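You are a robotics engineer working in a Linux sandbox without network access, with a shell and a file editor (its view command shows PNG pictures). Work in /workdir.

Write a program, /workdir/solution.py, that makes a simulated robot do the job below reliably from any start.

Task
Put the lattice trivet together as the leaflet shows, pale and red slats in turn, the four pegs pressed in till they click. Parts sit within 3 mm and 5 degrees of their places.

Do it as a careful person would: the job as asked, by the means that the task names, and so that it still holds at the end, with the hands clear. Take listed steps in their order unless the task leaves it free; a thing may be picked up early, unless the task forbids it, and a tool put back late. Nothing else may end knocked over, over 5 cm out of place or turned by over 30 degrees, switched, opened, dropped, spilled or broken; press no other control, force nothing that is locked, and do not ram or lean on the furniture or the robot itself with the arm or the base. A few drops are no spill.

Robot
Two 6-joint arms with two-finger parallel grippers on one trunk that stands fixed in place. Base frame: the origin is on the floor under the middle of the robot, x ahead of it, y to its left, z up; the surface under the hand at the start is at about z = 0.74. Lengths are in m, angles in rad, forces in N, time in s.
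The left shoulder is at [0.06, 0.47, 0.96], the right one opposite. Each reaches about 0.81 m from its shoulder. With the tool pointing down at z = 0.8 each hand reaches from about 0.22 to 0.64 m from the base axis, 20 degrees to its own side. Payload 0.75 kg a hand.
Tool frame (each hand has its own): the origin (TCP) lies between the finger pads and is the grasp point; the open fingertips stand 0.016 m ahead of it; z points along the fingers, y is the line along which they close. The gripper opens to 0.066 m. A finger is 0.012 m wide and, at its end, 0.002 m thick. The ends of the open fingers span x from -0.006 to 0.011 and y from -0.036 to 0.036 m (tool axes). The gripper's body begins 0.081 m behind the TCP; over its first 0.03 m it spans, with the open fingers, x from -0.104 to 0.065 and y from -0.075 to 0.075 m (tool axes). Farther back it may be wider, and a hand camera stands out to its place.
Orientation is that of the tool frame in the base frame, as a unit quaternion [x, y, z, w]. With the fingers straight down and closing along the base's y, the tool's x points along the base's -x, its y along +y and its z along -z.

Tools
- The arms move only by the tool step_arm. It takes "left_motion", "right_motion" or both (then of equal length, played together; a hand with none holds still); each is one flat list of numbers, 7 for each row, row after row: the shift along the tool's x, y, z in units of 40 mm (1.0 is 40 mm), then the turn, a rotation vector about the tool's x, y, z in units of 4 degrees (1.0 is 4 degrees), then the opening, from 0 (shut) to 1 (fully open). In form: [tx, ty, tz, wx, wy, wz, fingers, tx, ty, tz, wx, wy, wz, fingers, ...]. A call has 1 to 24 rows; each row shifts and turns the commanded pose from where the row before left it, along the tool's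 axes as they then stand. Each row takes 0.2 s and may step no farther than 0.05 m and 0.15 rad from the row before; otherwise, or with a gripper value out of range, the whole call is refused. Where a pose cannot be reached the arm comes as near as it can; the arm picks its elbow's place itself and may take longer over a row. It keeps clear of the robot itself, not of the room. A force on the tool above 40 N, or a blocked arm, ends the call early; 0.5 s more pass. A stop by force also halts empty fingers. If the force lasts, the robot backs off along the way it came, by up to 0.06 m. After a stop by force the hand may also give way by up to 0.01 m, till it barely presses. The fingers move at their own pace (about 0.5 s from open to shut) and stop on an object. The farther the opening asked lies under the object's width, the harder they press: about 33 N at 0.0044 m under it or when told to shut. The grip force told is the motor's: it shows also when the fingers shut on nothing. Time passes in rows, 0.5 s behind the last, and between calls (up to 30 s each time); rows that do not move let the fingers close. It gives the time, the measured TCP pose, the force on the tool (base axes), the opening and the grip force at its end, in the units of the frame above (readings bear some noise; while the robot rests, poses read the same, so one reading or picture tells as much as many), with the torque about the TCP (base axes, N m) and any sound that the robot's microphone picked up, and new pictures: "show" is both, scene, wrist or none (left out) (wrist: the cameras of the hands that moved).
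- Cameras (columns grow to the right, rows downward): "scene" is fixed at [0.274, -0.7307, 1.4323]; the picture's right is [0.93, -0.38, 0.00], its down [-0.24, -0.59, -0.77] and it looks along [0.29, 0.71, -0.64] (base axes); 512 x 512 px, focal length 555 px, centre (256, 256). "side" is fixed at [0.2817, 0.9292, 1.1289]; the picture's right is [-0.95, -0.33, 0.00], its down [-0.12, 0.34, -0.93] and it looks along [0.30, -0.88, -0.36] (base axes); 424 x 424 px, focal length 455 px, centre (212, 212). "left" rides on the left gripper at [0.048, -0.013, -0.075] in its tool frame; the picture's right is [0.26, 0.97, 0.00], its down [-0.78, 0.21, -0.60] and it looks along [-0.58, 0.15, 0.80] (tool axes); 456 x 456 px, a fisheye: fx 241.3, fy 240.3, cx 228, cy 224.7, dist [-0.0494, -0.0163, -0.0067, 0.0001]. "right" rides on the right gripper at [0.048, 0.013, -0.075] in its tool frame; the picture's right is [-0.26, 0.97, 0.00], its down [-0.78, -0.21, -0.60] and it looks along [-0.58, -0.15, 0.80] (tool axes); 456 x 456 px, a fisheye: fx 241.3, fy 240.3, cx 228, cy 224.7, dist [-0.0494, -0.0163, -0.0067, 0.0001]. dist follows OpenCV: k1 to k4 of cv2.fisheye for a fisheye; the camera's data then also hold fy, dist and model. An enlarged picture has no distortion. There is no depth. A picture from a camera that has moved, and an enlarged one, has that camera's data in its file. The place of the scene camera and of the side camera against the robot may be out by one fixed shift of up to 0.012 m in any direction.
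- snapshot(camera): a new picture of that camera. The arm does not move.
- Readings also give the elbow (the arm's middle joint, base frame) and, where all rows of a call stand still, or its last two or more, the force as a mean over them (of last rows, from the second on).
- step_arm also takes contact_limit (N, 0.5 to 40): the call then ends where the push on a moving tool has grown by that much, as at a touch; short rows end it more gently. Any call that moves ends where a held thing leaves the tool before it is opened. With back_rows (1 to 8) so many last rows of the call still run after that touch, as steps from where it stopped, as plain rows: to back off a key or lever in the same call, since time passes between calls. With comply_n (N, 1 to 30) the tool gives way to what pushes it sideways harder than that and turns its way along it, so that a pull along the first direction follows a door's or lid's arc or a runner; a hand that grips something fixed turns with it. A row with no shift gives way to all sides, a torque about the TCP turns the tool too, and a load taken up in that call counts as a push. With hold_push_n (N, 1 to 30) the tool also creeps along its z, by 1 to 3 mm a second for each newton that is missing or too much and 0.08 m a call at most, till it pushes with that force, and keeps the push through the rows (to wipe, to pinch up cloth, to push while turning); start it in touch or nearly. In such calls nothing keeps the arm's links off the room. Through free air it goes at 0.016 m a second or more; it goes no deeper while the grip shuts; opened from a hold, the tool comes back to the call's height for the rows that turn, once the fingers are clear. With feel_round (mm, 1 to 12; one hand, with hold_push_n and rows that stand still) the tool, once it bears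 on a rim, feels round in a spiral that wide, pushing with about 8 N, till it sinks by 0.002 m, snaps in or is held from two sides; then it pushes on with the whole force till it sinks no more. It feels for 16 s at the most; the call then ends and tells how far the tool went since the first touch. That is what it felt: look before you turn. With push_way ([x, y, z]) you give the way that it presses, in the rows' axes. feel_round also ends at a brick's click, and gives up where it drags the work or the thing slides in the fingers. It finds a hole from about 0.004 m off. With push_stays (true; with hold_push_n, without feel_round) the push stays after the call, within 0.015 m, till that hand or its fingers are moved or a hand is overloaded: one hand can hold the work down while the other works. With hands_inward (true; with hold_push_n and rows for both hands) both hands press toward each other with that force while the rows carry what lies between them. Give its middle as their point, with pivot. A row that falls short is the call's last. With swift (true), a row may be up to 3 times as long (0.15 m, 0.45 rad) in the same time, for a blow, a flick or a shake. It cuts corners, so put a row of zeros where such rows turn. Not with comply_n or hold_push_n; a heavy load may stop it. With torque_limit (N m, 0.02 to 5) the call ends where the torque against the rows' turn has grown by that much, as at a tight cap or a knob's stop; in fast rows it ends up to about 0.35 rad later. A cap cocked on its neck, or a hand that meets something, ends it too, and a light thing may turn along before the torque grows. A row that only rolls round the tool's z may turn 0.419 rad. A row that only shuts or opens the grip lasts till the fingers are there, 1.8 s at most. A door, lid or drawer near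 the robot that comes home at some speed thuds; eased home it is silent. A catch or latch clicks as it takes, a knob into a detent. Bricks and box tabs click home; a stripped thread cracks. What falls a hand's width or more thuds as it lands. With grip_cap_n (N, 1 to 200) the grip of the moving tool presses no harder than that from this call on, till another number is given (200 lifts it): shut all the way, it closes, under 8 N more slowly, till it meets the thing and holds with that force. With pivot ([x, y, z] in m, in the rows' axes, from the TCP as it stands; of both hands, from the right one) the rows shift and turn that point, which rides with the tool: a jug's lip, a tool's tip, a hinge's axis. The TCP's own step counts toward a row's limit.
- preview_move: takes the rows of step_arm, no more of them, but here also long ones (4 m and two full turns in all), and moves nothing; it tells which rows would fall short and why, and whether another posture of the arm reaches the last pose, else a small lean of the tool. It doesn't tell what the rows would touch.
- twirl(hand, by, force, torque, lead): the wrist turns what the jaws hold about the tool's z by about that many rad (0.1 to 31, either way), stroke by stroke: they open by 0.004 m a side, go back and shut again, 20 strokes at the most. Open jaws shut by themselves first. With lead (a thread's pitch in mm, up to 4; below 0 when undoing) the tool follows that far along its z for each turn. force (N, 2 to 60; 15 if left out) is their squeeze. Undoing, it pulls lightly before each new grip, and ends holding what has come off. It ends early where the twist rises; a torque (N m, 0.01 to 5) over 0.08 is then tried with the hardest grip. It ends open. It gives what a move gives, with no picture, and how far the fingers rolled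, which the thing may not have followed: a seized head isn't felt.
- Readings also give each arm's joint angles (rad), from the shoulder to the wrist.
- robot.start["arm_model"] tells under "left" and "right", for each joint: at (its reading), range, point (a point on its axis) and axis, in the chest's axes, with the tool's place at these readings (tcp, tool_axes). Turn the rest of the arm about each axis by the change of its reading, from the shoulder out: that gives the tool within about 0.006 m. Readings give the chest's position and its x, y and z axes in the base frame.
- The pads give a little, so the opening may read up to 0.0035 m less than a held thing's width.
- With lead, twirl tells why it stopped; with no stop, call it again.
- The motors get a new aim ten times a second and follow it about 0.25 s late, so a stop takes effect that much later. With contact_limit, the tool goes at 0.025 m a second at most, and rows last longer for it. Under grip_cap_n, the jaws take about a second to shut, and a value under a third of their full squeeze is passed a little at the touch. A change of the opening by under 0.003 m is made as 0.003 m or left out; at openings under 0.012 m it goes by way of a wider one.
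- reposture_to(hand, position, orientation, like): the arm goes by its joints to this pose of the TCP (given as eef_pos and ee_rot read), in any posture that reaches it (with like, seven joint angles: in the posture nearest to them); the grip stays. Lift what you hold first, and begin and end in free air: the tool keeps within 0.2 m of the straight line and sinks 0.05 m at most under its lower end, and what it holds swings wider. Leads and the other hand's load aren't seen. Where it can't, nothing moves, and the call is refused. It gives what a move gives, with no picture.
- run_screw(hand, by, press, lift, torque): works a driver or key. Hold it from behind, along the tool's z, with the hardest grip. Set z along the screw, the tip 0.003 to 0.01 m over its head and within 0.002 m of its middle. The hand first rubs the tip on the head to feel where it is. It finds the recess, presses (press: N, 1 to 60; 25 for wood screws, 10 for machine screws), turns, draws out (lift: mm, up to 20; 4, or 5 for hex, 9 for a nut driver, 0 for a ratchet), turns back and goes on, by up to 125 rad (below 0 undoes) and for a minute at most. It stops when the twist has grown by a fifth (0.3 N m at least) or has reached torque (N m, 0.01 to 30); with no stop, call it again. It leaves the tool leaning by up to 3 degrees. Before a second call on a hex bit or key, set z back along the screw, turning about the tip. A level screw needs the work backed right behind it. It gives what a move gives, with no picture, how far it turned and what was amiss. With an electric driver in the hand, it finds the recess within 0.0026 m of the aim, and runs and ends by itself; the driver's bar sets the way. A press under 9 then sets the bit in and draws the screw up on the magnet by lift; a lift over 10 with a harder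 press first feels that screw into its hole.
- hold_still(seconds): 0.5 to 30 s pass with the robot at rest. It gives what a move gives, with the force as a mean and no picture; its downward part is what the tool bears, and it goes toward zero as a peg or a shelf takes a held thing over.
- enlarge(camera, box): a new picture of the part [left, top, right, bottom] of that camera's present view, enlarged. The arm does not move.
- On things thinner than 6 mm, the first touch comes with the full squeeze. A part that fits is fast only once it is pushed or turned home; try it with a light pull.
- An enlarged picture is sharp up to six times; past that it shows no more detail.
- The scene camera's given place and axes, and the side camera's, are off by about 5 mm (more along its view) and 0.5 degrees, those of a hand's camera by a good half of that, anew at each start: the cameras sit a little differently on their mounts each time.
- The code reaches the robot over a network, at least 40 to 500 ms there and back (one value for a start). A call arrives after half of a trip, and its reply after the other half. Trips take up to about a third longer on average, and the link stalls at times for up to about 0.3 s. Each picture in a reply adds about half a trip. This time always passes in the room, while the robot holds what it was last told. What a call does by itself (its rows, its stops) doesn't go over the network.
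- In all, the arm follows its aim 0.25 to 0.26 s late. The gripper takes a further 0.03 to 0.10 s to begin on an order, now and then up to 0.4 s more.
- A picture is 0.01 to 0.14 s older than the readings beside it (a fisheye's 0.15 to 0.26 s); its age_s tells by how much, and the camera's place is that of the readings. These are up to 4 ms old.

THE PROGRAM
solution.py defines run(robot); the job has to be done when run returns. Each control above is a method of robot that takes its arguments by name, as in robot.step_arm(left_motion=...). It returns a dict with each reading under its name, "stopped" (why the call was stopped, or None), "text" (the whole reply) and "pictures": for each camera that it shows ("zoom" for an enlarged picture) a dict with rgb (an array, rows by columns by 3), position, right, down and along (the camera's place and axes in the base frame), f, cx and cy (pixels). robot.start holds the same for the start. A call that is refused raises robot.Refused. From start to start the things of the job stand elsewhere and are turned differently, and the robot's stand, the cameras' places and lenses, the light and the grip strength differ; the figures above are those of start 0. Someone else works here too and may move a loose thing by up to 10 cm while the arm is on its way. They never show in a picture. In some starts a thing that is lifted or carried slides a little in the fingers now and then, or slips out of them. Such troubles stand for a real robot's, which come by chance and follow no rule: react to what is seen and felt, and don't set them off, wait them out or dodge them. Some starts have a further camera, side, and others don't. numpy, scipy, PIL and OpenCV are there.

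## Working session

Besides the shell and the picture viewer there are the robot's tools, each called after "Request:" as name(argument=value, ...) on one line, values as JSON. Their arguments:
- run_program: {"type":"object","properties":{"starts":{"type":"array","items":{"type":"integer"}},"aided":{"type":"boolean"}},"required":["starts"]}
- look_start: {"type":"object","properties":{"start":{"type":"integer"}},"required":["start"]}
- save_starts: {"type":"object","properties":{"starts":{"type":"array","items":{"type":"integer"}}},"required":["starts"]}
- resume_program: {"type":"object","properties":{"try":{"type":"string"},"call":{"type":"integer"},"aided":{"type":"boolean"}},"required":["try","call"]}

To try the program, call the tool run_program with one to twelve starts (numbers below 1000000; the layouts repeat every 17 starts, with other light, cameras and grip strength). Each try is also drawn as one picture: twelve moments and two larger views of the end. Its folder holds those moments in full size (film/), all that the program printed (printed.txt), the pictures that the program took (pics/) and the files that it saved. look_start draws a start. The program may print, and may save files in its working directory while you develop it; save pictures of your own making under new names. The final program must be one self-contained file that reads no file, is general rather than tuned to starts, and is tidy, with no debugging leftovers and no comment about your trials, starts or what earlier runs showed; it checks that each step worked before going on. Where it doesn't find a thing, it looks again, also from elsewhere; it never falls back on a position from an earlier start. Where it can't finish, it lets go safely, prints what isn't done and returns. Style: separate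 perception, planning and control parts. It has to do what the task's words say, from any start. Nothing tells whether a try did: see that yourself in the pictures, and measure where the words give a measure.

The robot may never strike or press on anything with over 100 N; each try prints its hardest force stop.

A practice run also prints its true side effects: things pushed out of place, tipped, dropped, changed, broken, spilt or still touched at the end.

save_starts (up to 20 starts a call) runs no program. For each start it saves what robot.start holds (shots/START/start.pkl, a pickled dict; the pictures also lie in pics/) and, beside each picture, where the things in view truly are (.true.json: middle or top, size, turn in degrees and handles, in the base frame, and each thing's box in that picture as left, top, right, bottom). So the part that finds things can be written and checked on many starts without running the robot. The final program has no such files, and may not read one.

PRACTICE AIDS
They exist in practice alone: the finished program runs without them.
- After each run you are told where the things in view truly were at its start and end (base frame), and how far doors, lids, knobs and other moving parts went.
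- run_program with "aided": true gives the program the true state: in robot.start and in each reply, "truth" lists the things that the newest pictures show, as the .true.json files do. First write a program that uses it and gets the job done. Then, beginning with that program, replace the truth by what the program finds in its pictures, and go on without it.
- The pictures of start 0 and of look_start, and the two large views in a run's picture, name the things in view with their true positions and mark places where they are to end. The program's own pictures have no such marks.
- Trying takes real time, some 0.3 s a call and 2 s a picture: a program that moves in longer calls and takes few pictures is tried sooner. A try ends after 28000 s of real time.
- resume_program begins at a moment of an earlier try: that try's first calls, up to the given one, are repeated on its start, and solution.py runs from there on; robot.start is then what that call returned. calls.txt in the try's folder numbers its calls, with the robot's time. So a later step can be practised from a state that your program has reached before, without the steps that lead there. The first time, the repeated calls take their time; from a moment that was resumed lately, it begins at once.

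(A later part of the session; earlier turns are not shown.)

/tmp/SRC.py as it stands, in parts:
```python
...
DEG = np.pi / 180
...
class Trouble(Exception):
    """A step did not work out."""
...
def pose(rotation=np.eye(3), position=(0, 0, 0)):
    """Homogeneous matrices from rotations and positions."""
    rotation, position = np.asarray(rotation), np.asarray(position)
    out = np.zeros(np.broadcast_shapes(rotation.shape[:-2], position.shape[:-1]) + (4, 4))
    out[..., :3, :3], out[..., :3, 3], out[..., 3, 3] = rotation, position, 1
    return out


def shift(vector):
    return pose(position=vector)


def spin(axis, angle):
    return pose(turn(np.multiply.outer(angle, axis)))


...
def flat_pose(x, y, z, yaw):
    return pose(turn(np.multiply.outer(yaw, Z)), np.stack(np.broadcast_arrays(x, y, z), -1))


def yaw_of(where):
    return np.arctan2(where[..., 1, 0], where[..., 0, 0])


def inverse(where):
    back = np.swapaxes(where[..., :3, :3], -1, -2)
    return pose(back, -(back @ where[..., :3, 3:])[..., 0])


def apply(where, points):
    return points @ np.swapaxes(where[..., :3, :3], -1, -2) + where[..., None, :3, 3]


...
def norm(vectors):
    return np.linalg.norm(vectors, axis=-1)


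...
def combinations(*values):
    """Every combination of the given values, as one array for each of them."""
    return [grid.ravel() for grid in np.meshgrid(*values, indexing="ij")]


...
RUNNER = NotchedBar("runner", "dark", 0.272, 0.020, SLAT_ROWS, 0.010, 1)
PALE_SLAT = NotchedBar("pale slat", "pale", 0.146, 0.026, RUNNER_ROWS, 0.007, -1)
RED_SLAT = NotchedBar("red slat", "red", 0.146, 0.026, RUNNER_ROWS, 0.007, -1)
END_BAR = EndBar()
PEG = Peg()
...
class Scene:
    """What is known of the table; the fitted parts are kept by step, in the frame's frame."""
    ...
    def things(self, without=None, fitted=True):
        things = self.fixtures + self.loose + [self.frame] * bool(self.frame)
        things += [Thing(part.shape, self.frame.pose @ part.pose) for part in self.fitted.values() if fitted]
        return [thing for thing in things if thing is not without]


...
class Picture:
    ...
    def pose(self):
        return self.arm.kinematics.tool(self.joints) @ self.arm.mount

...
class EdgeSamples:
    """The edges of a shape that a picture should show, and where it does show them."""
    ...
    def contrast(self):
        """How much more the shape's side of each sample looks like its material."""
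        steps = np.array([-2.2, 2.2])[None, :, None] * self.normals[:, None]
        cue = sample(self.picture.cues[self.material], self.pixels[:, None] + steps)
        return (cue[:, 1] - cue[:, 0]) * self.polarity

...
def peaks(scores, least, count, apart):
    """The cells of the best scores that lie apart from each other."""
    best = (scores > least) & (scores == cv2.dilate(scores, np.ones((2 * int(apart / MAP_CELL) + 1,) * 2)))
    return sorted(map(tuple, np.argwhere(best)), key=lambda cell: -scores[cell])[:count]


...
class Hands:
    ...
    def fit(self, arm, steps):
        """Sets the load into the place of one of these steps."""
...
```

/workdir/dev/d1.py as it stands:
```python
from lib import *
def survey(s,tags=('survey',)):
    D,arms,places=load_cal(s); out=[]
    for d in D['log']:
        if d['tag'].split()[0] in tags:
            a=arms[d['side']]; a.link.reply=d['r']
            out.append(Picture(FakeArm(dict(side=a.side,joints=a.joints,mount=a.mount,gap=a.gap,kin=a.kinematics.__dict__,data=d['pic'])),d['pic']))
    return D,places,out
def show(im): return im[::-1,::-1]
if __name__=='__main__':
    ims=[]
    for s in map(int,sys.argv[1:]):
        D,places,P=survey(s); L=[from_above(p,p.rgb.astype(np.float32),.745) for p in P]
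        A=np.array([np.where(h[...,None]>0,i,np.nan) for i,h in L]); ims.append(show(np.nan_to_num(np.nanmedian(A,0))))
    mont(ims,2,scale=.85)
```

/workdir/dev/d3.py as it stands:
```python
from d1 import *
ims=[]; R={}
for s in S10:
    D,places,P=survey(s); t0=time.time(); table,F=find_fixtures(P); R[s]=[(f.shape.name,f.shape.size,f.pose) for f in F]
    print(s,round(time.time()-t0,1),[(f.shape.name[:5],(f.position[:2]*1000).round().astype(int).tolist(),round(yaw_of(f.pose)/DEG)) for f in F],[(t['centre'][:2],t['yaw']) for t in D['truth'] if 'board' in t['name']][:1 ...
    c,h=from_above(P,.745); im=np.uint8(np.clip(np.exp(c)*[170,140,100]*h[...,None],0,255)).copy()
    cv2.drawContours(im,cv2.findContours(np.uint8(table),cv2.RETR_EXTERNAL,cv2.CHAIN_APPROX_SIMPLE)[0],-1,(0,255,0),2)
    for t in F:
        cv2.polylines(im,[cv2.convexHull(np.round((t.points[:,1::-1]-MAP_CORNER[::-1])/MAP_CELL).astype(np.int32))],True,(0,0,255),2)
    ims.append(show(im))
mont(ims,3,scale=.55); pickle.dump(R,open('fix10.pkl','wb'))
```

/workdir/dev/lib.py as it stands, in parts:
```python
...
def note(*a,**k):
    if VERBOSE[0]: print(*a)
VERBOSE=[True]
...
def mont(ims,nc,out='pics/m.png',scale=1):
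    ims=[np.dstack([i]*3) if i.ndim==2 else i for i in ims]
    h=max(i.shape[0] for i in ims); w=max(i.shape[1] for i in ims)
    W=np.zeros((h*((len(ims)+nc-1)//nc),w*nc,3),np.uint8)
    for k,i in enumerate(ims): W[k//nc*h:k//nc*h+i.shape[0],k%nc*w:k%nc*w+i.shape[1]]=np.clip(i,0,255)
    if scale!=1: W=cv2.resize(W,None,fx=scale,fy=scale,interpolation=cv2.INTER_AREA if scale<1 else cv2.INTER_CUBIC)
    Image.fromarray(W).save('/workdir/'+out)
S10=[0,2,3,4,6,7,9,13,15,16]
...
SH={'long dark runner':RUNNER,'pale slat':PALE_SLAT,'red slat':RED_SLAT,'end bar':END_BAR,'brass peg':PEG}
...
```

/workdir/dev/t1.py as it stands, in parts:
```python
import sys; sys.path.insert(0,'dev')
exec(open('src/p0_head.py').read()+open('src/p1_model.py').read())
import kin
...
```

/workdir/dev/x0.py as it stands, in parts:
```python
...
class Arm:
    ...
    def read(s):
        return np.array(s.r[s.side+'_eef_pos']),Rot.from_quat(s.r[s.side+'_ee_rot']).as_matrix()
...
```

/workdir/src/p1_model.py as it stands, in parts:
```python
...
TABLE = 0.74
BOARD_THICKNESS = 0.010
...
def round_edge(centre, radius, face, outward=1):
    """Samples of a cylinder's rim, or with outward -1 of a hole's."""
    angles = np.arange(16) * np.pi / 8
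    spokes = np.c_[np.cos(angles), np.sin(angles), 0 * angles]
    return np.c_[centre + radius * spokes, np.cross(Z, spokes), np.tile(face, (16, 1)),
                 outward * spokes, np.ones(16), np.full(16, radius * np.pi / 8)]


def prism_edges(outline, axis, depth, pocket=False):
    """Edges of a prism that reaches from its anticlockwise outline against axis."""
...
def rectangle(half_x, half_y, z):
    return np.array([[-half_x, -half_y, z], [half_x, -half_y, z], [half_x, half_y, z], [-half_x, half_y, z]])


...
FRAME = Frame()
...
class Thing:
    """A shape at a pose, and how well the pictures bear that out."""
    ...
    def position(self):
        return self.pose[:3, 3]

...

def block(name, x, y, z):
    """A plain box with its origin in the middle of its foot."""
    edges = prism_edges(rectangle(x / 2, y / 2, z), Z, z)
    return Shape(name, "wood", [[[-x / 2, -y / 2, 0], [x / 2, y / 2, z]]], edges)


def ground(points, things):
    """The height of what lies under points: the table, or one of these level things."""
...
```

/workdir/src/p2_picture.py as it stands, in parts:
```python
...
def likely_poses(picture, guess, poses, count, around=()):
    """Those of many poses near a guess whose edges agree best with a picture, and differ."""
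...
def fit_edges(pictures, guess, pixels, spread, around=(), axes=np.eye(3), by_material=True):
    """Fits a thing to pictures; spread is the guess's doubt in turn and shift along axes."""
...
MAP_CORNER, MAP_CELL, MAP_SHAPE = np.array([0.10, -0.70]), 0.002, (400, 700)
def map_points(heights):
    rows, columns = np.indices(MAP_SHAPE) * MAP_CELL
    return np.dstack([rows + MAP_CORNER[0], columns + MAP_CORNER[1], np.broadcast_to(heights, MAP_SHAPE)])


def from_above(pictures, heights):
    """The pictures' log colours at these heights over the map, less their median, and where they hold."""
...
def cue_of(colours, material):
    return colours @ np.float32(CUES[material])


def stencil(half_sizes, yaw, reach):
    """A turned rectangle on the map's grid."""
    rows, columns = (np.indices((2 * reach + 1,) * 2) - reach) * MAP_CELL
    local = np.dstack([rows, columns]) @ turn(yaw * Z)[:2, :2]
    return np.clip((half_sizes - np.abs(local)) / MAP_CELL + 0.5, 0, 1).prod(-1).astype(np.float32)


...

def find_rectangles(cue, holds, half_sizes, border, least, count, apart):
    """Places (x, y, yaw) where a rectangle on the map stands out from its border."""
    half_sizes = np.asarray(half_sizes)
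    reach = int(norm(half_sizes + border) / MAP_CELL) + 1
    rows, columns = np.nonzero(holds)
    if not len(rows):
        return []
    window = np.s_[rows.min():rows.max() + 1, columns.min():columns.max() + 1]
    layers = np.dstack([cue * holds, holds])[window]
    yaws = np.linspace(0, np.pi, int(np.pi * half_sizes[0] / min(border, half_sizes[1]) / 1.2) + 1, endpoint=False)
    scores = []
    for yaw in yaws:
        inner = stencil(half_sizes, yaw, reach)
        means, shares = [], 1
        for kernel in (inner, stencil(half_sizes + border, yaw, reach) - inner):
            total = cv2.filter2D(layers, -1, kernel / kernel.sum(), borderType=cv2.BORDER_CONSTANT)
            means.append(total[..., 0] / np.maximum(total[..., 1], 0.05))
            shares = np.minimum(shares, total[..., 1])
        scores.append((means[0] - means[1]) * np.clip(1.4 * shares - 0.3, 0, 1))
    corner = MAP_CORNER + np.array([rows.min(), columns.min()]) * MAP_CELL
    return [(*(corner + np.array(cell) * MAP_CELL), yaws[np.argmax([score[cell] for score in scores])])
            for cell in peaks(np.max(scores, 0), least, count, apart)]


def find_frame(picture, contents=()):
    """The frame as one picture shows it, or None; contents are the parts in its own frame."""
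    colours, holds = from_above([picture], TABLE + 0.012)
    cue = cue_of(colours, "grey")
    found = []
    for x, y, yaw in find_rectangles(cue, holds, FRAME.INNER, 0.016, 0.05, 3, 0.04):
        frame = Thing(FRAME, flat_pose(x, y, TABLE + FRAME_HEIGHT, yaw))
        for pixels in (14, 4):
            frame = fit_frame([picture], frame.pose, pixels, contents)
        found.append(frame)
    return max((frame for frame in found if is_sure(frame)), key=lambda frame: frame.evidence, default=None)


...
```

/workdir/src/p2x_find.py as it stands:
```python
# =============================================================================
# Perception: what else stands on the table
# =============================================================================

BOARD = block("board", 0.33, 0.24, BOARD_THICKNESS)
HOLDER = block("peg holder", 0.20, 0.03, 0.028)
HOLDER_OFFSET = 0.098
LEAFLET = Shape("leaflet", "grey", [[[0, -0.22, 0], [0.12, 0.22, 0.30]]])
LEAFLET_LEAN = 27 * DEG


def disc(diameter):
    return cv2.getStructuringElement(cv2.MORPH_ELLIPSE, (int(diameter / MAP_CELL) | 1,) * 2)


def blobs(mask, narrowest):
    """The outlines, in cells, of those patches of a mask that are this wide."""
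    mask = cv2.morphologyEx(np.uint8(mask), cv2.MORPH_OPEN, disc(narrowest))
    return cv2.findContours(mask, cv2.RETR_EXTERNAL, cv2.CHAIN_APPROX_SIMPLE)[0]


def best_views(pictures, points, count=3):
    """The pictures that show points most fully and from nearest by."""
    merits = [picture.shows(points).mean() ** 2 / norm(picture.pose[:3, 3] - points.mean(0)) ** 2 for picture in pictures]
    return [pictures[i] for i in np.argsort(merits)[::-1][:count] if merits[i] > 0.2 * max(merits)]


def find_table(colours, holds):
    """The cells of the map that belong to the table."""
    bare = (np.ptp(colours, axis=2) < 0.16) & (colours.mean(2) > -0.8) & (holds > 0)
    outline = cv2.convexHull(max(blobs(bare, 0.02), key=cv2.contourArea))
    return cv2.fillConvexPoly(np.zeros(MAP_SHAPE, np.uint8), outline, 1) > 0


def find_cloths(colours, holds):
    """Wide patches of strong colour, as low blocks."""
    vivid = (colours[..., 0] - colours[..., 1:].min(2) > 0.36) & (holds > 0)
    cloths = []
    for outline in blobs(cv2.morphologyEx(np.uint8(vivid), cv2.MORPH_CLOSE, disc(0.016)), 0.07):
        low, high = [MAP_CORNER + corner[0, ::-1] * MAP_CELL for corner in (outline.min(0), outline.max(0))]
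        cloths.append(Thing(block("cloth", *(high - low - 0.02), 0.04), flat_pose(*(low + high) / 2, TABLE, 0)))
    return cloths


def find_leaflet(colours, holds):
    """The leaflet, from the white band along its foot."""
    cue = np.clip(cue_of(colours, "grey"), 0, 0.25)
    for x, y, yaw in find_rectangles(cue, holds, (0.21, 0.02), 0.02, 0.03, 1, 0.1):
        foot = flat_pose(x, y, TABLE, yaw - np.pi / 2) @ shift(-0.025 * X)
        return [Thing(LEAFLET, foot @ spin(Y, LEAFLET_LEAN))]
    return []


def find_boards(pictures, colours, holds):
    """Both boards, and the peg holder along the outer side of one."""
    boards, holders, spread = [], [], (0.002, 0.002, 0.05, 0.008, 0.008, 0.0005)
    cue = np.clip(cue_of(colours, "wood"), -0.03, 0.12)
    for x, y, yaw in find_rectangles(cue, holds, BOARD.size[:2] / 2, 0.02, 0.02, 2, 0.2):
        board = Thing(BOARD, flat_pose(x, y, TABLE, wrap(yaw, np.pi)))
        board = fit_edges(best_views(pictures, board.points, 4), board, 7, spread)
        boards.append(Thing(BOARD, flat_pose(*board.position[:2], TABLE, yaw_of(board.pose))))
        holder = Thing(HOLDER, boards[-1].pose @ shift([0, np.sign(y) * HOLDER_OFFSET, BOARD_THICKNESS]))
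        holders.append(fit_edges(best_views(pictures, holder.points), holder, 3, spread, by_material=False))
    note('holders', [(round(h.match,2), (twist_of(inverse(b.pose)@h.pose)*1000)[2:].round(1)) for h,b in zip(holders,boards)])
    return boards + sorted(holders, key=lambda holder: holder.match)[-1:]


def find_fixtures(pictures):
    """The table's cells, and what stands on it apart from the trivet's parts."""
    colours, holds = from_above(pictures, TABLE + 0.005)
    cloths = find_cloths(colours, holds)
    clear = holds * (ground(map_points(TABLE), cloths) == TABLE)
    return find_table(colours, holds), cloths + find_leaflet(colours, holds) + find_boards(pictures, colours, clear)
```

View /workdir/pics/m.png

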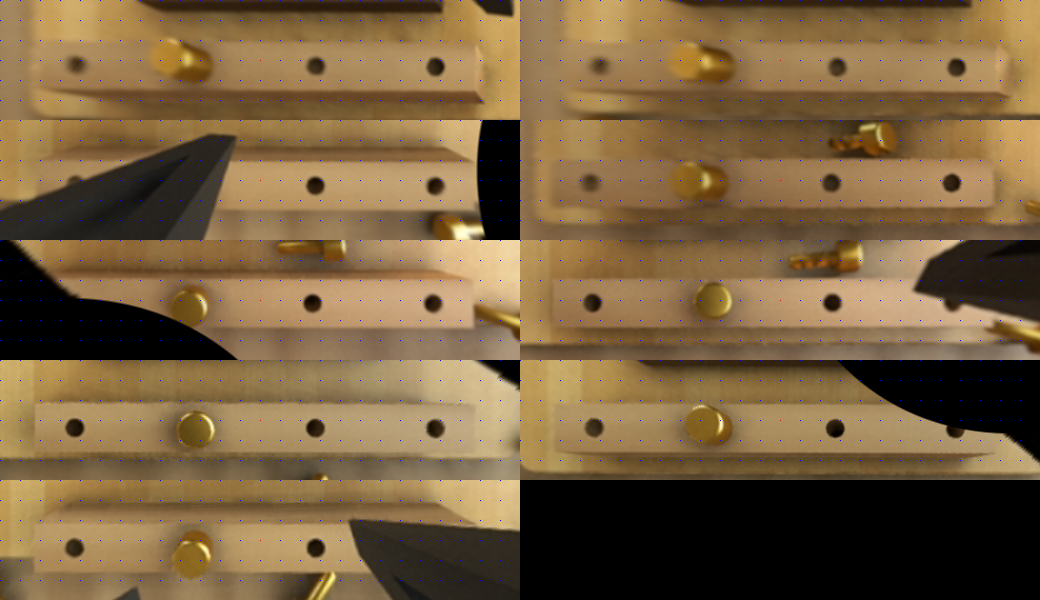

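```bash
cd /workdir; python3 - <<'EOF'
p='src/p2_picture.py'; s=open(p).read()
s=s.replace('''def find_rectangles(cue, holds, half_sizes, border, least, count, apart):
    """Places (x, y, yaw) where a rectangle on the map stands out from its border."""
''','''def find_rectangles(cue, holds, half_sizes, border, yaws, least, count, apart):
    """Places (x, y, yaw) where a rectangle on the map stands out from its border."""
''')
s=s.replace('''    yaws = np.linspace(0, np.pi, int(np.pi * half_sizes[0] / min(border, half_sizes[1]) / 1.2) + 1, endpoint=False)
''','')
s=s.replace('''        inner = stencil(half_sizes, yaw, reach)
        means, shares = [], 1
        for kernel in (inner, stencil(half_sizes + border, yaw, reach) - inner):
''','''        core, whole, grown = [stencil(half_sizes + more * border, yaw, reach) for more in (-2, 0, 1)]
        means, shares = [], 1
        for kernel in (whole - core, grown - whole):
''')
s=s.replace("find_rectangles(cue, holds, FRAME.INNER, 0.016, 0.05, 3, 0.04)","find_rectangles(cue, holds, FRAME.INNER, 0.016, np.arange(20) * 9 * DEG, 0.05, 3, 0.04)")
open(p,'w').write(s)
p='src/p1_model.py'; s=open(p).read()
s=s.replace('''def block(name, x, y, z):
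    """A plain box with its origin in the middle of its foot."""
    edges = prism_edges(rectangle(x / 2, y / 2, z), Z, z)
''','''def block(name, x, y, z, holes=()):
    """A plain box with its origin in the middle of its foot, and holes along its top."""
    edges = prism_edges(rectangle(x / 2, y / 2, z), Z, z) + [round_edge([at, 0, z], 0.0046, Z, 0) for at in holes]
''')
open(p,'w').write(s)
p='src/p2x_find.py'; s=open(p).read()
s=s.replace('HOLDER = block("peg holder", 0.20, 0.03, 0.028)','HOLDER = block("peg holder", 0.220, 0.026, 0.028, (-0.09, -0.03, 0.03, 0.09))')
old=s[s.index("def find_cloths"):]
new='''def find_cloths(colours, holds):
    """Wide patches of strong colour, as low blocks."""
    vividness = cv2.blur(np.clip(colours[..., 0] - colours[..., 1:].min(2), 0, 0.5), (13, 13))
    cloths = []
    for outline in blobs((vividness > 0.2) & (holds > 0), 0.06):
        low, high = [MAP_CORNER + corner[0, ::-1] * MAP_CELL for corner in (outline.min(0), outline.max(0))]
        cloths.append(Thing(block("cloth", *(high - low - 0.025), 0.04), flat_pose(*(low + high) / 2, TABLE, 0)))
    return cloths


def find_leaflet(colours, holds, boards):
    """The leaflet beyond the boards, from the white band along its foot."""
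    middle = np.mean([board.position for board in boards], 0)
    beyond = (map_points(TABLE)[..., 0] > middle[0] + 0.13) & (np.abs(map_points(TABLE)[..., 1] - middle[1]) < 0.3)
    cue, yaws = np.clip(cue_of(colours, "grey"), 0, 0.25), np.arange(84, 97, 2) * DEG
    return [Thing(LEAFLET, flat_pose(x, y, TABLE, yaw - np.pi / 2) @ shift(-0.02 * X) @ spin(Y, LEAFLET_LEAN))
            for x, y, yaw in find_rectangles(cue, holds * beyond, (0.21, 0.015), 0.02, yaws, 0.0, 1, 0.1)]


def find_boards(colours, holds):
    cue, yaws = np.clip(cue_of(colours, "wood"), -0.03, 0.12), np.arange(-12, 12.5) * DEG
    return [Thing(BOARD, flat_pose(x, y, TABLE, yaw))
            for x, y, yaw in find_rectangles(cue, holds, BOARD.size[:2] / 2, 0.008, yaws, 0.02, 2, 0.2)]


def find_holder(pictures, boards):
    """The peg holder along the outer side of one of the boards."""
    x, y, yaw = combinations(np.arange(-16, 17) * 0.002, np.arange(-4, 5) * 0.002, np.arange(-2, 3) * 0.015)
    fits = []
    for board in boards:
        guess = Thing(HOLDER, board.pose @ shift([0, np.sign(board.position[1]) * HOLDER_OFFSET, BOARD_THICKNESS]))
        views = best_views(pictures, guess.points)
        fits += [fit_edges(views, Thing(HOLDER, start), 2, (0.002, 0.002, 0.02, 0.003, 0.003, 0.0005), by_material=False)
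                 for start in likely_poses(views[0], guess, guess.pose @ flat_pose(x, y, 0, yaw), 3)]
    note('holders', [round(h.match,2) for h in fits])
    return sorted(fits, key=lambda holder: holder.match)[-1:]


def find_fixtures(pictures):
    """The table's cells, and what stands on it apart from the trivet's parts."""
    colours, holds = from_above(pictures, TABLE + 0.008)
    boards = find_boards(colours, holds)
    beside = holds * (ground(map_points(TABLE), boards) == TABLE)
    others = find_holder(pictures, boards) + find_leaflet(colours, holds, boards) + find_cloths(colours, beside)
    return find_table(colours, holds), boards + others


'''
s=s.replace(old,new); open(p,'w').write(s)
EOF
cd dev; python3 d3.py | sed 's/np.float64//g'
```

```text
holders [(0.28), (0.29), (0.3), (0.64), (0.64), (0.63)]
0 2.1 [('board', [544, -294], 2), ('board', [546, 300], 1), ('peg h', [548, 397], 0), ('leafl', [712, 30], 0), ('cloth', [748, 533], 0), ('cloth', [718, -587], 0), ('cloth', [668, -470], 0), ('cloth', [597, -479], 0)] [([0.55, 0.297], -90.0)]
holders [(0.21), (0.26), (0.25), (0.68), (0.68), (0.68)]
2 1.9 [('board', [528, -240], 0), ('board', [552, 338], -1), ('peg h', [556, 435], -1), ('leafl', [712, 65], -2), ('cloth', [760, 570], 0), ('cloth', [698, 673], 0), ('cloth', [653, -502], 0)] [([0.533, -0.23], -89.0)]
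holders [(0.53), (0.52), (0.53), (0.37), (0.33), (0.35)]
3 1.9 [('board', [546, 292], -2), ('board', [550, -298], 0), ('peg h', [552, 389], -2), ('leafl', [716, -28], 0), ('cloth', [757, 523], 0), ('cloth', [683, -552], 0)] [([0.543, 0.293], -92.0)]
holders [(0.36), (0.38), (0.34), (0.69), (0.69), (0.69)]
4 1.8 [('board', [542, -296], 0), ('board', [520, 298], 0), ('peg h', [542, 396], 0), ('leafl', [704, -2], 0), ('cloth', [745, 532], 0), ('cloth', [647, 505], 0), ('cloth', [657, -550], 0)] [([0.55, -0.297], -90.0)]
holders [(0.35), (0.34), (0.33), (0.65), (0.64), (0.63)]
6 1.9 [('board', [544, -296], 0), ('board', [544, 298], 0), ('peg h', [546, 396], 0), ('leafl', [708, -2], 0), ('cloth', [749, 531], 0), ('cloth', [657, -552], 0)] [([0.55, 0.297], -90.0)]
holders [(0.32), (0.23), (0.3), (0.67), (0.67), (0.67)]
7 1.9 [('board', [532, -388], 2), ('board', [548, 200], 0), ('peg h', [552, 296], 0), ('leafl', [714, -102], 0), ('cloth', [700, 463], 0), ('cloth', [665, -618], 0)] [([0.55, 0.197], -90.0)]
holders [(0.34), (0.27), (0.34), (0.58), (0.58), (0.57)]
9 1.8 [('board', [588, -292], -2), ('board', [594, 300], 0), ('peg h', [597, 398], 0), ('leafl', [754, -4], 0), ('cloth', [790, 570], 0), ('cloth', [691, 545], 0), ('cloth', [712, -547], 0)] [([0.6, 0.297], -90.0)]
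holders [(0.36), (0.35), (0.33), (0.72), (0.73), (0.55)]
13 2.0 [('board', [542, -312], 0), ('board', [548, 296], 1), ('peg h', [550, 391], 0), ('leafl', [710, -6], 0), ('cloth', [660, -561], 0)] [([0.55, 0.297], -90.0)]
holders [(0.63), (0.63), (0.63), (0.39), (0.35), (0.36)]
15 2.1 [('board', [596, 302], 0), ('board', [596, -290], 1), ('peg h', [598, 399], 0), ('leafl', [756, -63], 4), ('cloth', [734, 572], 0), ('cloth', [723, -547], 0)] [([0.6, -0.297], -90.0)]
holders [(0.72), (0.72), (0.72), (0.37), (0.36), (0.35)]
16 1.9 [('board', [548, 292], 0), ('board', [542, -302], -1), ('peg h', [550, 390], 0), ('leafl', [712, -14], 0), ('cloth', [756, 543], 0), ('cloth', [650, -558], 0)] [([0.55, -0.297], -90.0)]
```

View /workdir/pics/m.png

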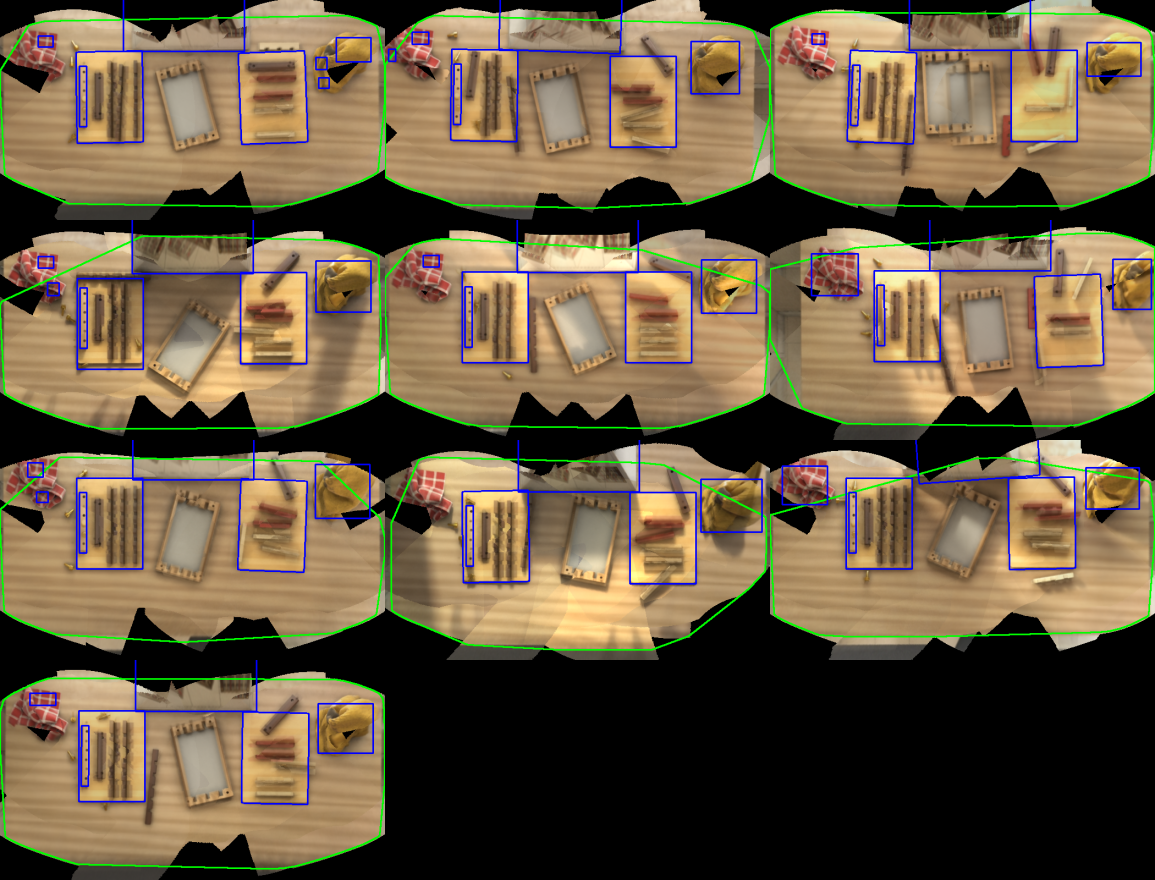

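```bash
cd /workdir; python3 - <<'EOF'
p='src/p2x_find.py'; s=open(p).read()
old=s[s.index("def find_cloths"):s.index("def find_leaflet")]
new='''def find_cloths(colours, holds):
    """Wide patches of strong colour, as low blocks."""
    vivid = np.uint8((colours[..., 0] - colours[..., 1:].min(2) > 0.28) & (holds > 0))
    cloths = []
    for outline in blobs(cv2.morphologyEx(vivid, cv2.MORPH_CLOSE, disc(0.036)), 0.07):
        low, high = [MAP_CORNER + corner[0, ::-1] * MAP_CELL for corner in (outline.min(0), outline.max(0))]
        cloths.append(Thing(block("cloth", *0.7 * (high - low), 0.04), flat_pose(*(low + high) / 2, TABLE, 0)))
    return cloths


'''
s=s.replace(old,new)
s=s.replace("- middle[1]) < 0.3)","- middle[1]) < 0.235)")
s=s.replace('''    """The peg holder along the outer side of one of the boards."""''','''    """The peg holder along the outer side of one of the boards, which is set true by it."""''')
old=s[s.index("        guess = Thing(HOLDER"):s.index("def find_fixtures")]
new='''        place = shift([0, np.sign(board.position[1]) * HOLDER_OFFSET, BOARD_THICKNESS])
        guess = Thing(HOLDER, board.pose @ place)
        views, spread = best_views(pictures, guess.points), (1e-4, 1e-4, 0.02, 0.003, 0.003, 1e-5)
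        fits += [(fit_edges(views, Thing(HOLDER, start), 2, spread, by_material=False), board, place)
                 for start in likely_poses(views[0], guess, guess.pose @ flat_pose(x, y, 0, yaw), 3)]
    holder, board, place = max(fits, key=lambda fit: fit[0].match)
    board.pose = holder.pose @ inverse(place)
    return holder


'''
s=s.replace(old,new)
s=s.replace('''    boards = find_boards(colours, holds)
''','''    boards = find_boards(colours, holds)
    if len(boards) < 2:
        raise Trouble("the boards with the parts are not in sight")
''').replace("others = find_holder(pictures, boards) + find","others = [find_holder(pictures, boards)] + find")
s+='''# =============================================================================
# Perception: the loose parts
# =============================================================================

PEG_LYING = 79 * DEG


def laid_down(shape, where, face, supports):
    """How a bar comes to rest at a level place when it is rolled by so many quarter turns."""
    along = np.linspace(-0.49, 0.49, 24) * shape.size[0]
    height, width = shape.size[2 - face % 2], shape.size[1 + face % 2]
    heights = ground(apply(where, along[:, None, None] * X + np.outer([-0.2, 0.2], width * Y)), supports).max(1)
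    near, far = combinations(np.arange(12), np.arange(12, 24))
    slopes = (heights[far] - heights[near]) / (along[far] - along[near])
    middles = heights[near] - slopes * along[near]
    best = np.argmax(middles - 1e-5 * np.abs(slopes))
    return (flat_pose(*where[:2, 3], middles[best], yaw_of(where)) @ spin(Y, -np.arctan(slopes[best]))
            @ shift(height / 2 * Z) @ spin(X, face * np.pi / 2))


def peg_laid_down(spot, heading, supports):
    """How a peg lies with its head at a spot and its shaft pointing back from a heading."""
    where = flat_pose(*spot[:2], 0, heading)
    head, tip = ground(apply(where, np.outer([-0.003, -0.029], X)), supports)
    tilt = PEG_LYING + np.clip((tip - head) / 0.027, -0.6, 0.6)
    return shift((head + 0.009 * np.sin(tilt) + 0.006 * np.abs(np.cos(tilt))) * Z) @ where @ spin(Y, tilt)


def peg_guesses(spot, supports):
    """The ways in which a peg may rest with its head at a spot."""
    upright = flat_pose(*spot[:2], ground(spot[None], supports)[0] + 0.006, 0)
    lying = [peg_laid_down(spot, heading, supports) for heading in np.arange(18) * 20 * DEG]
    return lying + [upright @ spin(Y, np.pi)] + [upright] * bool(upright[2, 3] > TABLE + 0.03)


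def likeness(pictures, thing, around):
    """How much the inside of a thing's outline stands out as its material."""
    edges = [EdgeSamples(picture, thing.shape, thing.pose, around) for picture in pictures]
    return sum(np.clip(some.contrast(), -0.1, 0.3) @ some.lengths for some in edges if len(some.points) > 5)


def fit_loose(pictures, guess, around):
    """Fits a part whose rest is only roughly known."""
    tilt, yaw = (0.1, 0.2) if guess.shape is PEG else (0.03, 0.06)
    return fit_edges(pictures, guess, 5, (tilt, tilt, yaw, 0.006, 0.006, 0.003), around)


def find_pegs(pictures, cue, holds, supports, around, count):
    head = cv2.GaussianBlur(cue, (0, 0), 0.005 / MAP_CELL) - cv2.GaussianBlur(cue, (0, 0), 0.02 / MAP_CELL)
    found = []
    for cell in peaks(head * holds, 0.08, count + 8, 0.012):
        spot = np.r_[MAP_CORNER + np.array(cell) * MAP_CELL, TABLE + 0.02]
        views = best_views(pictures, spot[None])
        guesses = [Thing(PEG, where) for where in peg_guesses(spot, supports)]
        guesses.sort(key=lambda guess: likeness(views, guess, around))
        found.append(max((fit_loose(views, guess, around) for guess in guesses[-3:]), key=merit))
    return found


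def find_bars(pictures, shape, cue, holds, supports, around, count):
    half_sizes = (shape.size[0] / 2, 0.013 if shape is END_BAR else 0.008)
    yaws = np.linspace(0, np.pi, int(300 * half_sizes[0]), endpoint=False)
    along, across, twist = combinations(np.arange(-8, 9) * 0.002, np.arange(-3, 4) * 0.002, np.arange(-3, 4) * 0.003)
    slips = flat_pose(along, across, 0, twist / half_sizes[0])
    found = []
    for x, y, yaw in find_rectangles(cue, holds, half_sizes, 0.012, yaws, 0.04, count + 5, 0.016):
        fits = []
        for face in range(2 if shape is END_BAR else 4):
            level = flat_pose(x, y, 0, yaw)
            guess = Thing(shape, laid_down(shape, level, face, supports))
            views = best_views(pictures, guess.points)
            fits += [fit_loose(views, Thing(shape, start), around) for start in
                     likely_poses(views[0], guess, level @ slips @ inverse(level) @ guess.pose, 2, around)]
        found += sorted(fits, key=merit)[-1:]
    return found


def merit(part):
    return part.score * part.match


def find_parts(pictures, scene, wanted):
    """The loose parts in the pictures; wanted tells how many of each shape there are at most."""
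    around = scene.fixtures + scene.things(fixed=False, loose=False)
    supports = [thing for thing in around if thing.shape is not LEAFLET and thing.shape.name != "cloth"]
    colours, holds = from_above(pictures, ground(map_points(TABLE), supports) + 0.009)
    found = []
    for shape, count in wanted.items():
        cue = cue_of(colours, shape.material)
        if shape is PEG:
            found += find_pegs(pictures, cue, holds, supports, around, count)
        else:
            found += find_bars(pictures, shape, np.clip(cue, -0.15, 0.4), holds, supports, around, count)
    return found


'''
s=s.replace("around = scene.fixtures + scene.things(fixed=False, loose=False)","around = [thing for thing in scene.things() if thing not in scene.loose]")
open(p,'w').write(s)
EOF
cat > dev/d5.py <<'EOF'
from d1 import *
VERBOSE[0]=False
WANT={RUNNER:3,PALE_SLAT:3,RED_SLAT:2,END_BAR:2,PEG:4}
def scene10(s,tags=('survey',)):
    D,places,P=survey(s,tags); sc=Scene(); sc.table,sc.fixtures=find_fixtures(P); sc.frame=Thing(FRAME,places[max(places)]); return D,P,sc
def centre(f): return f.position-(.0125*f.pose[:3,2] if f.shape is PEG else 0)
def report(s,D,sc,F):
    T=list({(t['name'],tuple(t['centre'])):t for t in D['truth'] if t['name'] in SH}.values()); used=set(); out=[]
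    for t in T:
        c=[f for f in F if f.shape is SH[t['name']] and norm(centre(f)-t['centre'])<.02]
        if not c: out.append(f"MISS {t['name']} {t['centre']} {t['tilt']}"); continue
        f=max(c,key=merit); used|={id(x) for x in c}; tilt=np.arccos(f.pose[2,2])/DEG
        if f.shape is END_BAR: tilt=min(tilt,180-tilt)
        e=(centre(f)-t['centre'])*1000
        out.append(f"{f.shape.name[:3]}{f.score*100:.0f}/{f.match*100:.0f}"+(f" z{e[2]:.0f}" if abs(e[2])>2 else '')+(f" xy{norm(e[:2]):.0f}" if norm(e[:2])>9 else '')+(f" T{tilt:.0f}/{t['tilt']}" if abs(tilt-t['tilt'])>4 else ''))
    print(s,'; '.join(out)); print('     false',' '.join(f"{f.shape.name[:3]}{f.score*100:.0f}/{f.match*100:.0f}@{f.position[0]*100:.0f},{f.position[1]*100:.0f}" for f in sorted(F,key=merit)[::-1] if id(f) not in used and merit(f)>.12),flush=True)
if __name__=='__main__':
    for s in list(map(int,sys.argv[1:])) or S10:
        D,P,sc=scene10(s); t0=time.time(); F=find_parts(P,sc,WANT); report(s,D,sc,F); print('     t',round(time.time()-t0))
EOF
cd dev; (python3 d5.py 0 2 3 4 6 > /tmp/a.txt 2>&1 & python3 d5.py 7 9 13 15 16 > /tmp/b.txt 2>&1; wait); cat /tmp/a.txt /tmp/b.txt
```

```text
0 run94/71; run92/65; run95/68; pal87/77; red94/77; pal55/69; red66/45 z-15; pal86/78; end91/73 z-3; MISS end bar [0.654, -0.292, 0.756] 0; peg85/75; peg69/59 z5 T45/0; peg53/64; peg49/59
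     false red76/70@47,29 red76/66@47,20 pal74/66@41,-0 end80/59@48,20 end79/58@48,29 end78/57@57,26 red80/55@53,29 end80/55@55,-28 peg70/62@64,-61 end72/60@58,20 peg58/73@72,-48 red66/63@60,29 red69/58@77,56 end75/52@58,29 peg63/54@64,51 peg53/65@60,-55 peg52/62@57,-52 peg55/55@57,-47 run42/42@55,-36 run40/42@61,-33 run38/42@55,-33 run40/39@61,-33 run37/42@55,-27
     t 20
2 run87/62 xy10; run97/66 xy10; run95/66 xy10; pal80/61 z5 xy9; red86/75 z3 xy10; pal85/69 z3; red88/71 z3 xy10; MISS pale slat [0.49, -0.219, 0.763] 0; end91/80 xy12; MISS end bar [0.7, -0.281, 0.756] 7; peg85/81 xy9; peg53/55 z15 T88/0; peg77/77 xy15 T84/79; peg48/63 xy13 T73/79
     false red79/69@50,30 red73/69@62,30 red75/64@48,33 end80/59@61,30 end78/59@49,33 peg56/77@59,-52 end77/56@51,30 end74/55@59,33 red69/54@58,33 red66/55@55,24 end67/52@53,-25 end73/46@57,-21 peg59/56@56,-47 peg52/59@56,-42 peg52/57@69,-42 pal51/54@47,-0 pal48/44@57,43 run49/41@57,-13 run45/41@57,-18 pal33/49@40,5 pal49/28@45,12 run31/43@66,39 pal36/36@60,7 pal22/54@53,15
     t 20
3 run95/70; run93/61; run95/65; pal93/79; red82/71; pal79/70; red95/81; pal82/71; end85/63; MISS end bar [0.704, -0.33, 0.756] 0; peg84/65; peg72/59 z5 xy12 T45/0; peg55/63; peg52/55 xy15
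     false peg94/90@65,54 red74/64@60,28 red76/61@47,29 peg55/83@72,-52 peg56/74@71,-49 red71/57@59,24 end77/52@48,29 end75/51@71,-26 end70/54@48,24 end76/49@58,28 peg58/63@60,-56 end72/50@58,23 red77/45@49,24 end67/49@53,28 peg58/56@69,-46 red65/49@78,56 peg51/61@57,-51 pal66/44@42,-25 pal55/39@39,-33 peg43/48@70,6 pal42/46@56,39 pal42/45@57,39 pal36/39@60,13
     t 21
4 run81/67; run90/63; run93/71; pal82/70; red81/70; pal87/73; red81/66; MISS pale slat [0.506, -0.228, 0.763] 0; end91/72; MISS end bar [0.719, -0.327, 0.756] 8; peg63/65 z-4 T86/99; peg63/68 T73/79; peg88/74; peg79/67
     false red84/75@46,29 peg62/84@72,-52 end79/56@48,29 end79/53@69,34 red67/58@56,29 pal68/57@50,-26 red65/57@57,25 red65/57@69,29 peg60/61@68,-45 red70/52@46,25 run63/58@57,29 peg50/72@71,-47 end67/52@48,25 peg52/64@56,-52 run61/54@57,25 end69/47@58,-26 end68/47@52,29 peg53/58@57,-47 peg55/55@68,40 run65/45@37,29 end59/49@61,29 pal72/38@58,40 run59/46@37,27 run28/44@56,35
     t 20
6 run66/75; run95/65; run98/69; pal87/76; red96/80; pal90/81; red94/79; pal86/77; end95/84; MISS end bar [0.718, -0.346, 0.755] 11; peg55/64; peg68/58 z6 T44/0; peg81/73; peg60/59
     false peg95/85@60,-51 red79/69@47,29 red70/69@59,25 red71/64@59,29 end80/55@61,-27 end78/57@48,29 end78/56@58,29 end69/59@58,25 end83/45@53,16 peg67/54@55,-36 peg63/57@57,-50 red64/55@77,56 peg59/59@60,-33 peg49/68@71,-47 end76/41@49,16 red63/46@48,24 peg49/58@64,51 run47/45@62,-22 pal26/81@78,9 pal60/31@41,-5 run41/45@53,17 run41/45@55,-34 run40/42@60,-32 pal36/47@59,3 pal56/29@72,5 run29/54@47,6 pal27/45@72,-8
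     t 20
7 run91/67; run96/68; run97/79; pal88/80; red95/80; MISS pale slat [0.378, -0.28, 0.763] 0; red81/74; pal87/82; end94/81; MISS end bar [0.701, -0.356, 0.755] 6; peg73/69; peg80/69; peg76/65; peg63/70
     false peg99/99@73,-65 red87/69@47,19 red83/65@60,19 end88/61@49,19 peg75/68@57,-61 red82/57@60,15 end84/52@59,-25 peg67/61@70,-55 red71/54@77,47 pal77/49@60,9 red70/51@73,53 peg50/72@61,-65 end75/47@54,-38 end69/47@36,6 end72/44@40,7 pal76/41@47,-50 run61/50@38,19 end67/42@46,8 peg54/48@53,-36 pal67/35@57,30 run49/47@53,-33 peg37/55@64,38 run42/42@54,11 pal30/52@39,-10 run42/33@53,-26 run40/32@58,-26
     t 20
9 run86/66; run96/68; run98/69; pal75/65 z2; red80/72; pal84/72; red92/67; pal95/82; end95/71 T5/0; MISS end bar [0.763, -0.334, 0.755] 7; peg61/59; peg61/62 xy12 T38/0; peg59/59 z2; peg75/67 T82/99
     false red89/75@72,60 red74/75@64,29 red76/65@52,25 peg67/72@61,-50 end80/60@63,29 red78/60@52,29 end78/60@63,25 end77/59@53,25 end78/54@53,29 red68/60@59,29 end75/54@64,-30 peg60/64@62,-47 end68/50@58,29 pal62/52@55,-25 peg61/52@85,-50 peg52/56@70,51 run49/53@62,-36 peg45/55@76,-46 peg45/52@74,-45 run40/51@59,-32 pal46/44@77,-10 run41/42@65,-25 pal36/46@49,-3 pal26/55@77,-7 run35/40@59,-28
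     t 19
13 run88/73; run97/67; run97/73; pal86/76; red89/77; pal86/81; red88/70; pal81/70; end89/72; MISS end bar [0.719, -0.363, 0.755] 6; peg80/62 z-3 T64/76; peg68/66; peg58/63 xy11 T53/79; peg81/66
     false red79/69@47,29 peg68/79@71,-49 red80/63@47,24 end79/58@48,29 run76/60@53,18 end79/57@48,29 red73/58@60,29 red75/49@49,24 red60/59@60,24 pal64/55@41,-4 peg55/64@56,-51 end70/50@48,24 peg57/56@68,-46 end62/45@59,24 end54/49@58,29 end58/44@46,24 peg54/45@77,-65 peg47/44@59,-25 pal50/40@56,39 pal40/42@60,39 peg37/45@77,-64
     t 20
15 run96/78; run96/72; run95/69; pal95/72; red77/78; pal89/79; red94/82; pal83/74; end90/69; end95/90; peg58/64; peg54/56 z11 xy15 T76/0; MISS brass peg [0.731, 0.387, 0.757] 79; peg58/57 z-3
     false peg80/71@71,39 peg80/69@76,-47 red74/73@65,29 red78/65@52,29 peg66/74@79,-51 end80/60@63,29 red65/71@65,25 end79/57@53,29 end78/56@53,25 red71/61@58,29 red62/63@61,29 end62/62@63,25 pal79/48@18,8 end69/52@59,29 peg54/66@62,-47 peg48/63@70,51 peg39/62@76,-65 peg42/47@71,-46 pal41/46@61,40 pal34/51@76,52 run40/41@57,35 run34/41@59,35 run35/38@61,34 run35/38@61,34 run36/38@61,34
     t 19
16 run88/66; run92/63; run95/67; pal78/67; red89/70; pal88/78; red89/72; pal69/71; end93/71; MISS end bar [0.701, -0.317, 0.756] 0; peg79/66 T68/62; peg71/66; peg82/79; peg64/74
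     false peg80/80@61,-55 red77/66@60,28 red77/66@47,29 red77/61@47,24 red76/62@60,24 end76/58@58,24 end80/54@58,28 end79/54@48,28 peg58/61@56,-52 end69/51@48,24 peg49/70@71,-48 red66/51@58,24 pal63/52@41,-25 end70/47@59,-29 end67/48@54,28 peg53/57@56,-47 pal52/46@51,-35 pal46/50@43,-6 peg43/49@65,50 pal41/38@56,39 run37/40@59,-34 run36/40@54,-31 run37/38@54,-33 run37/35@59,-28
     t 22
```

```bash
cd /workdir; cat > dev/d6.py <<'EOF'
from d5 import *
ims=[]
for s in (0,2,7,9):
    D,P,sc=scene10(s); sup=[t for t in sc.things() if t.shape in (BOARD,HOLDER,FRAME)]
    c,h=from_above(P,ground(map_points(TABLE),sup)+.009)
    for im in (np.exp(c)*[170,140,100],128+300*cue_of(c,'dark'),128+400*cue_of(c,'pale')):
        ims.append(show(np.uint8(np.clip(im,0,255)))[10:290,350:630])
mont(ims,6,scale=.72)
EOF
cd dev; python3 d6.py
```

```text
(no output)
```

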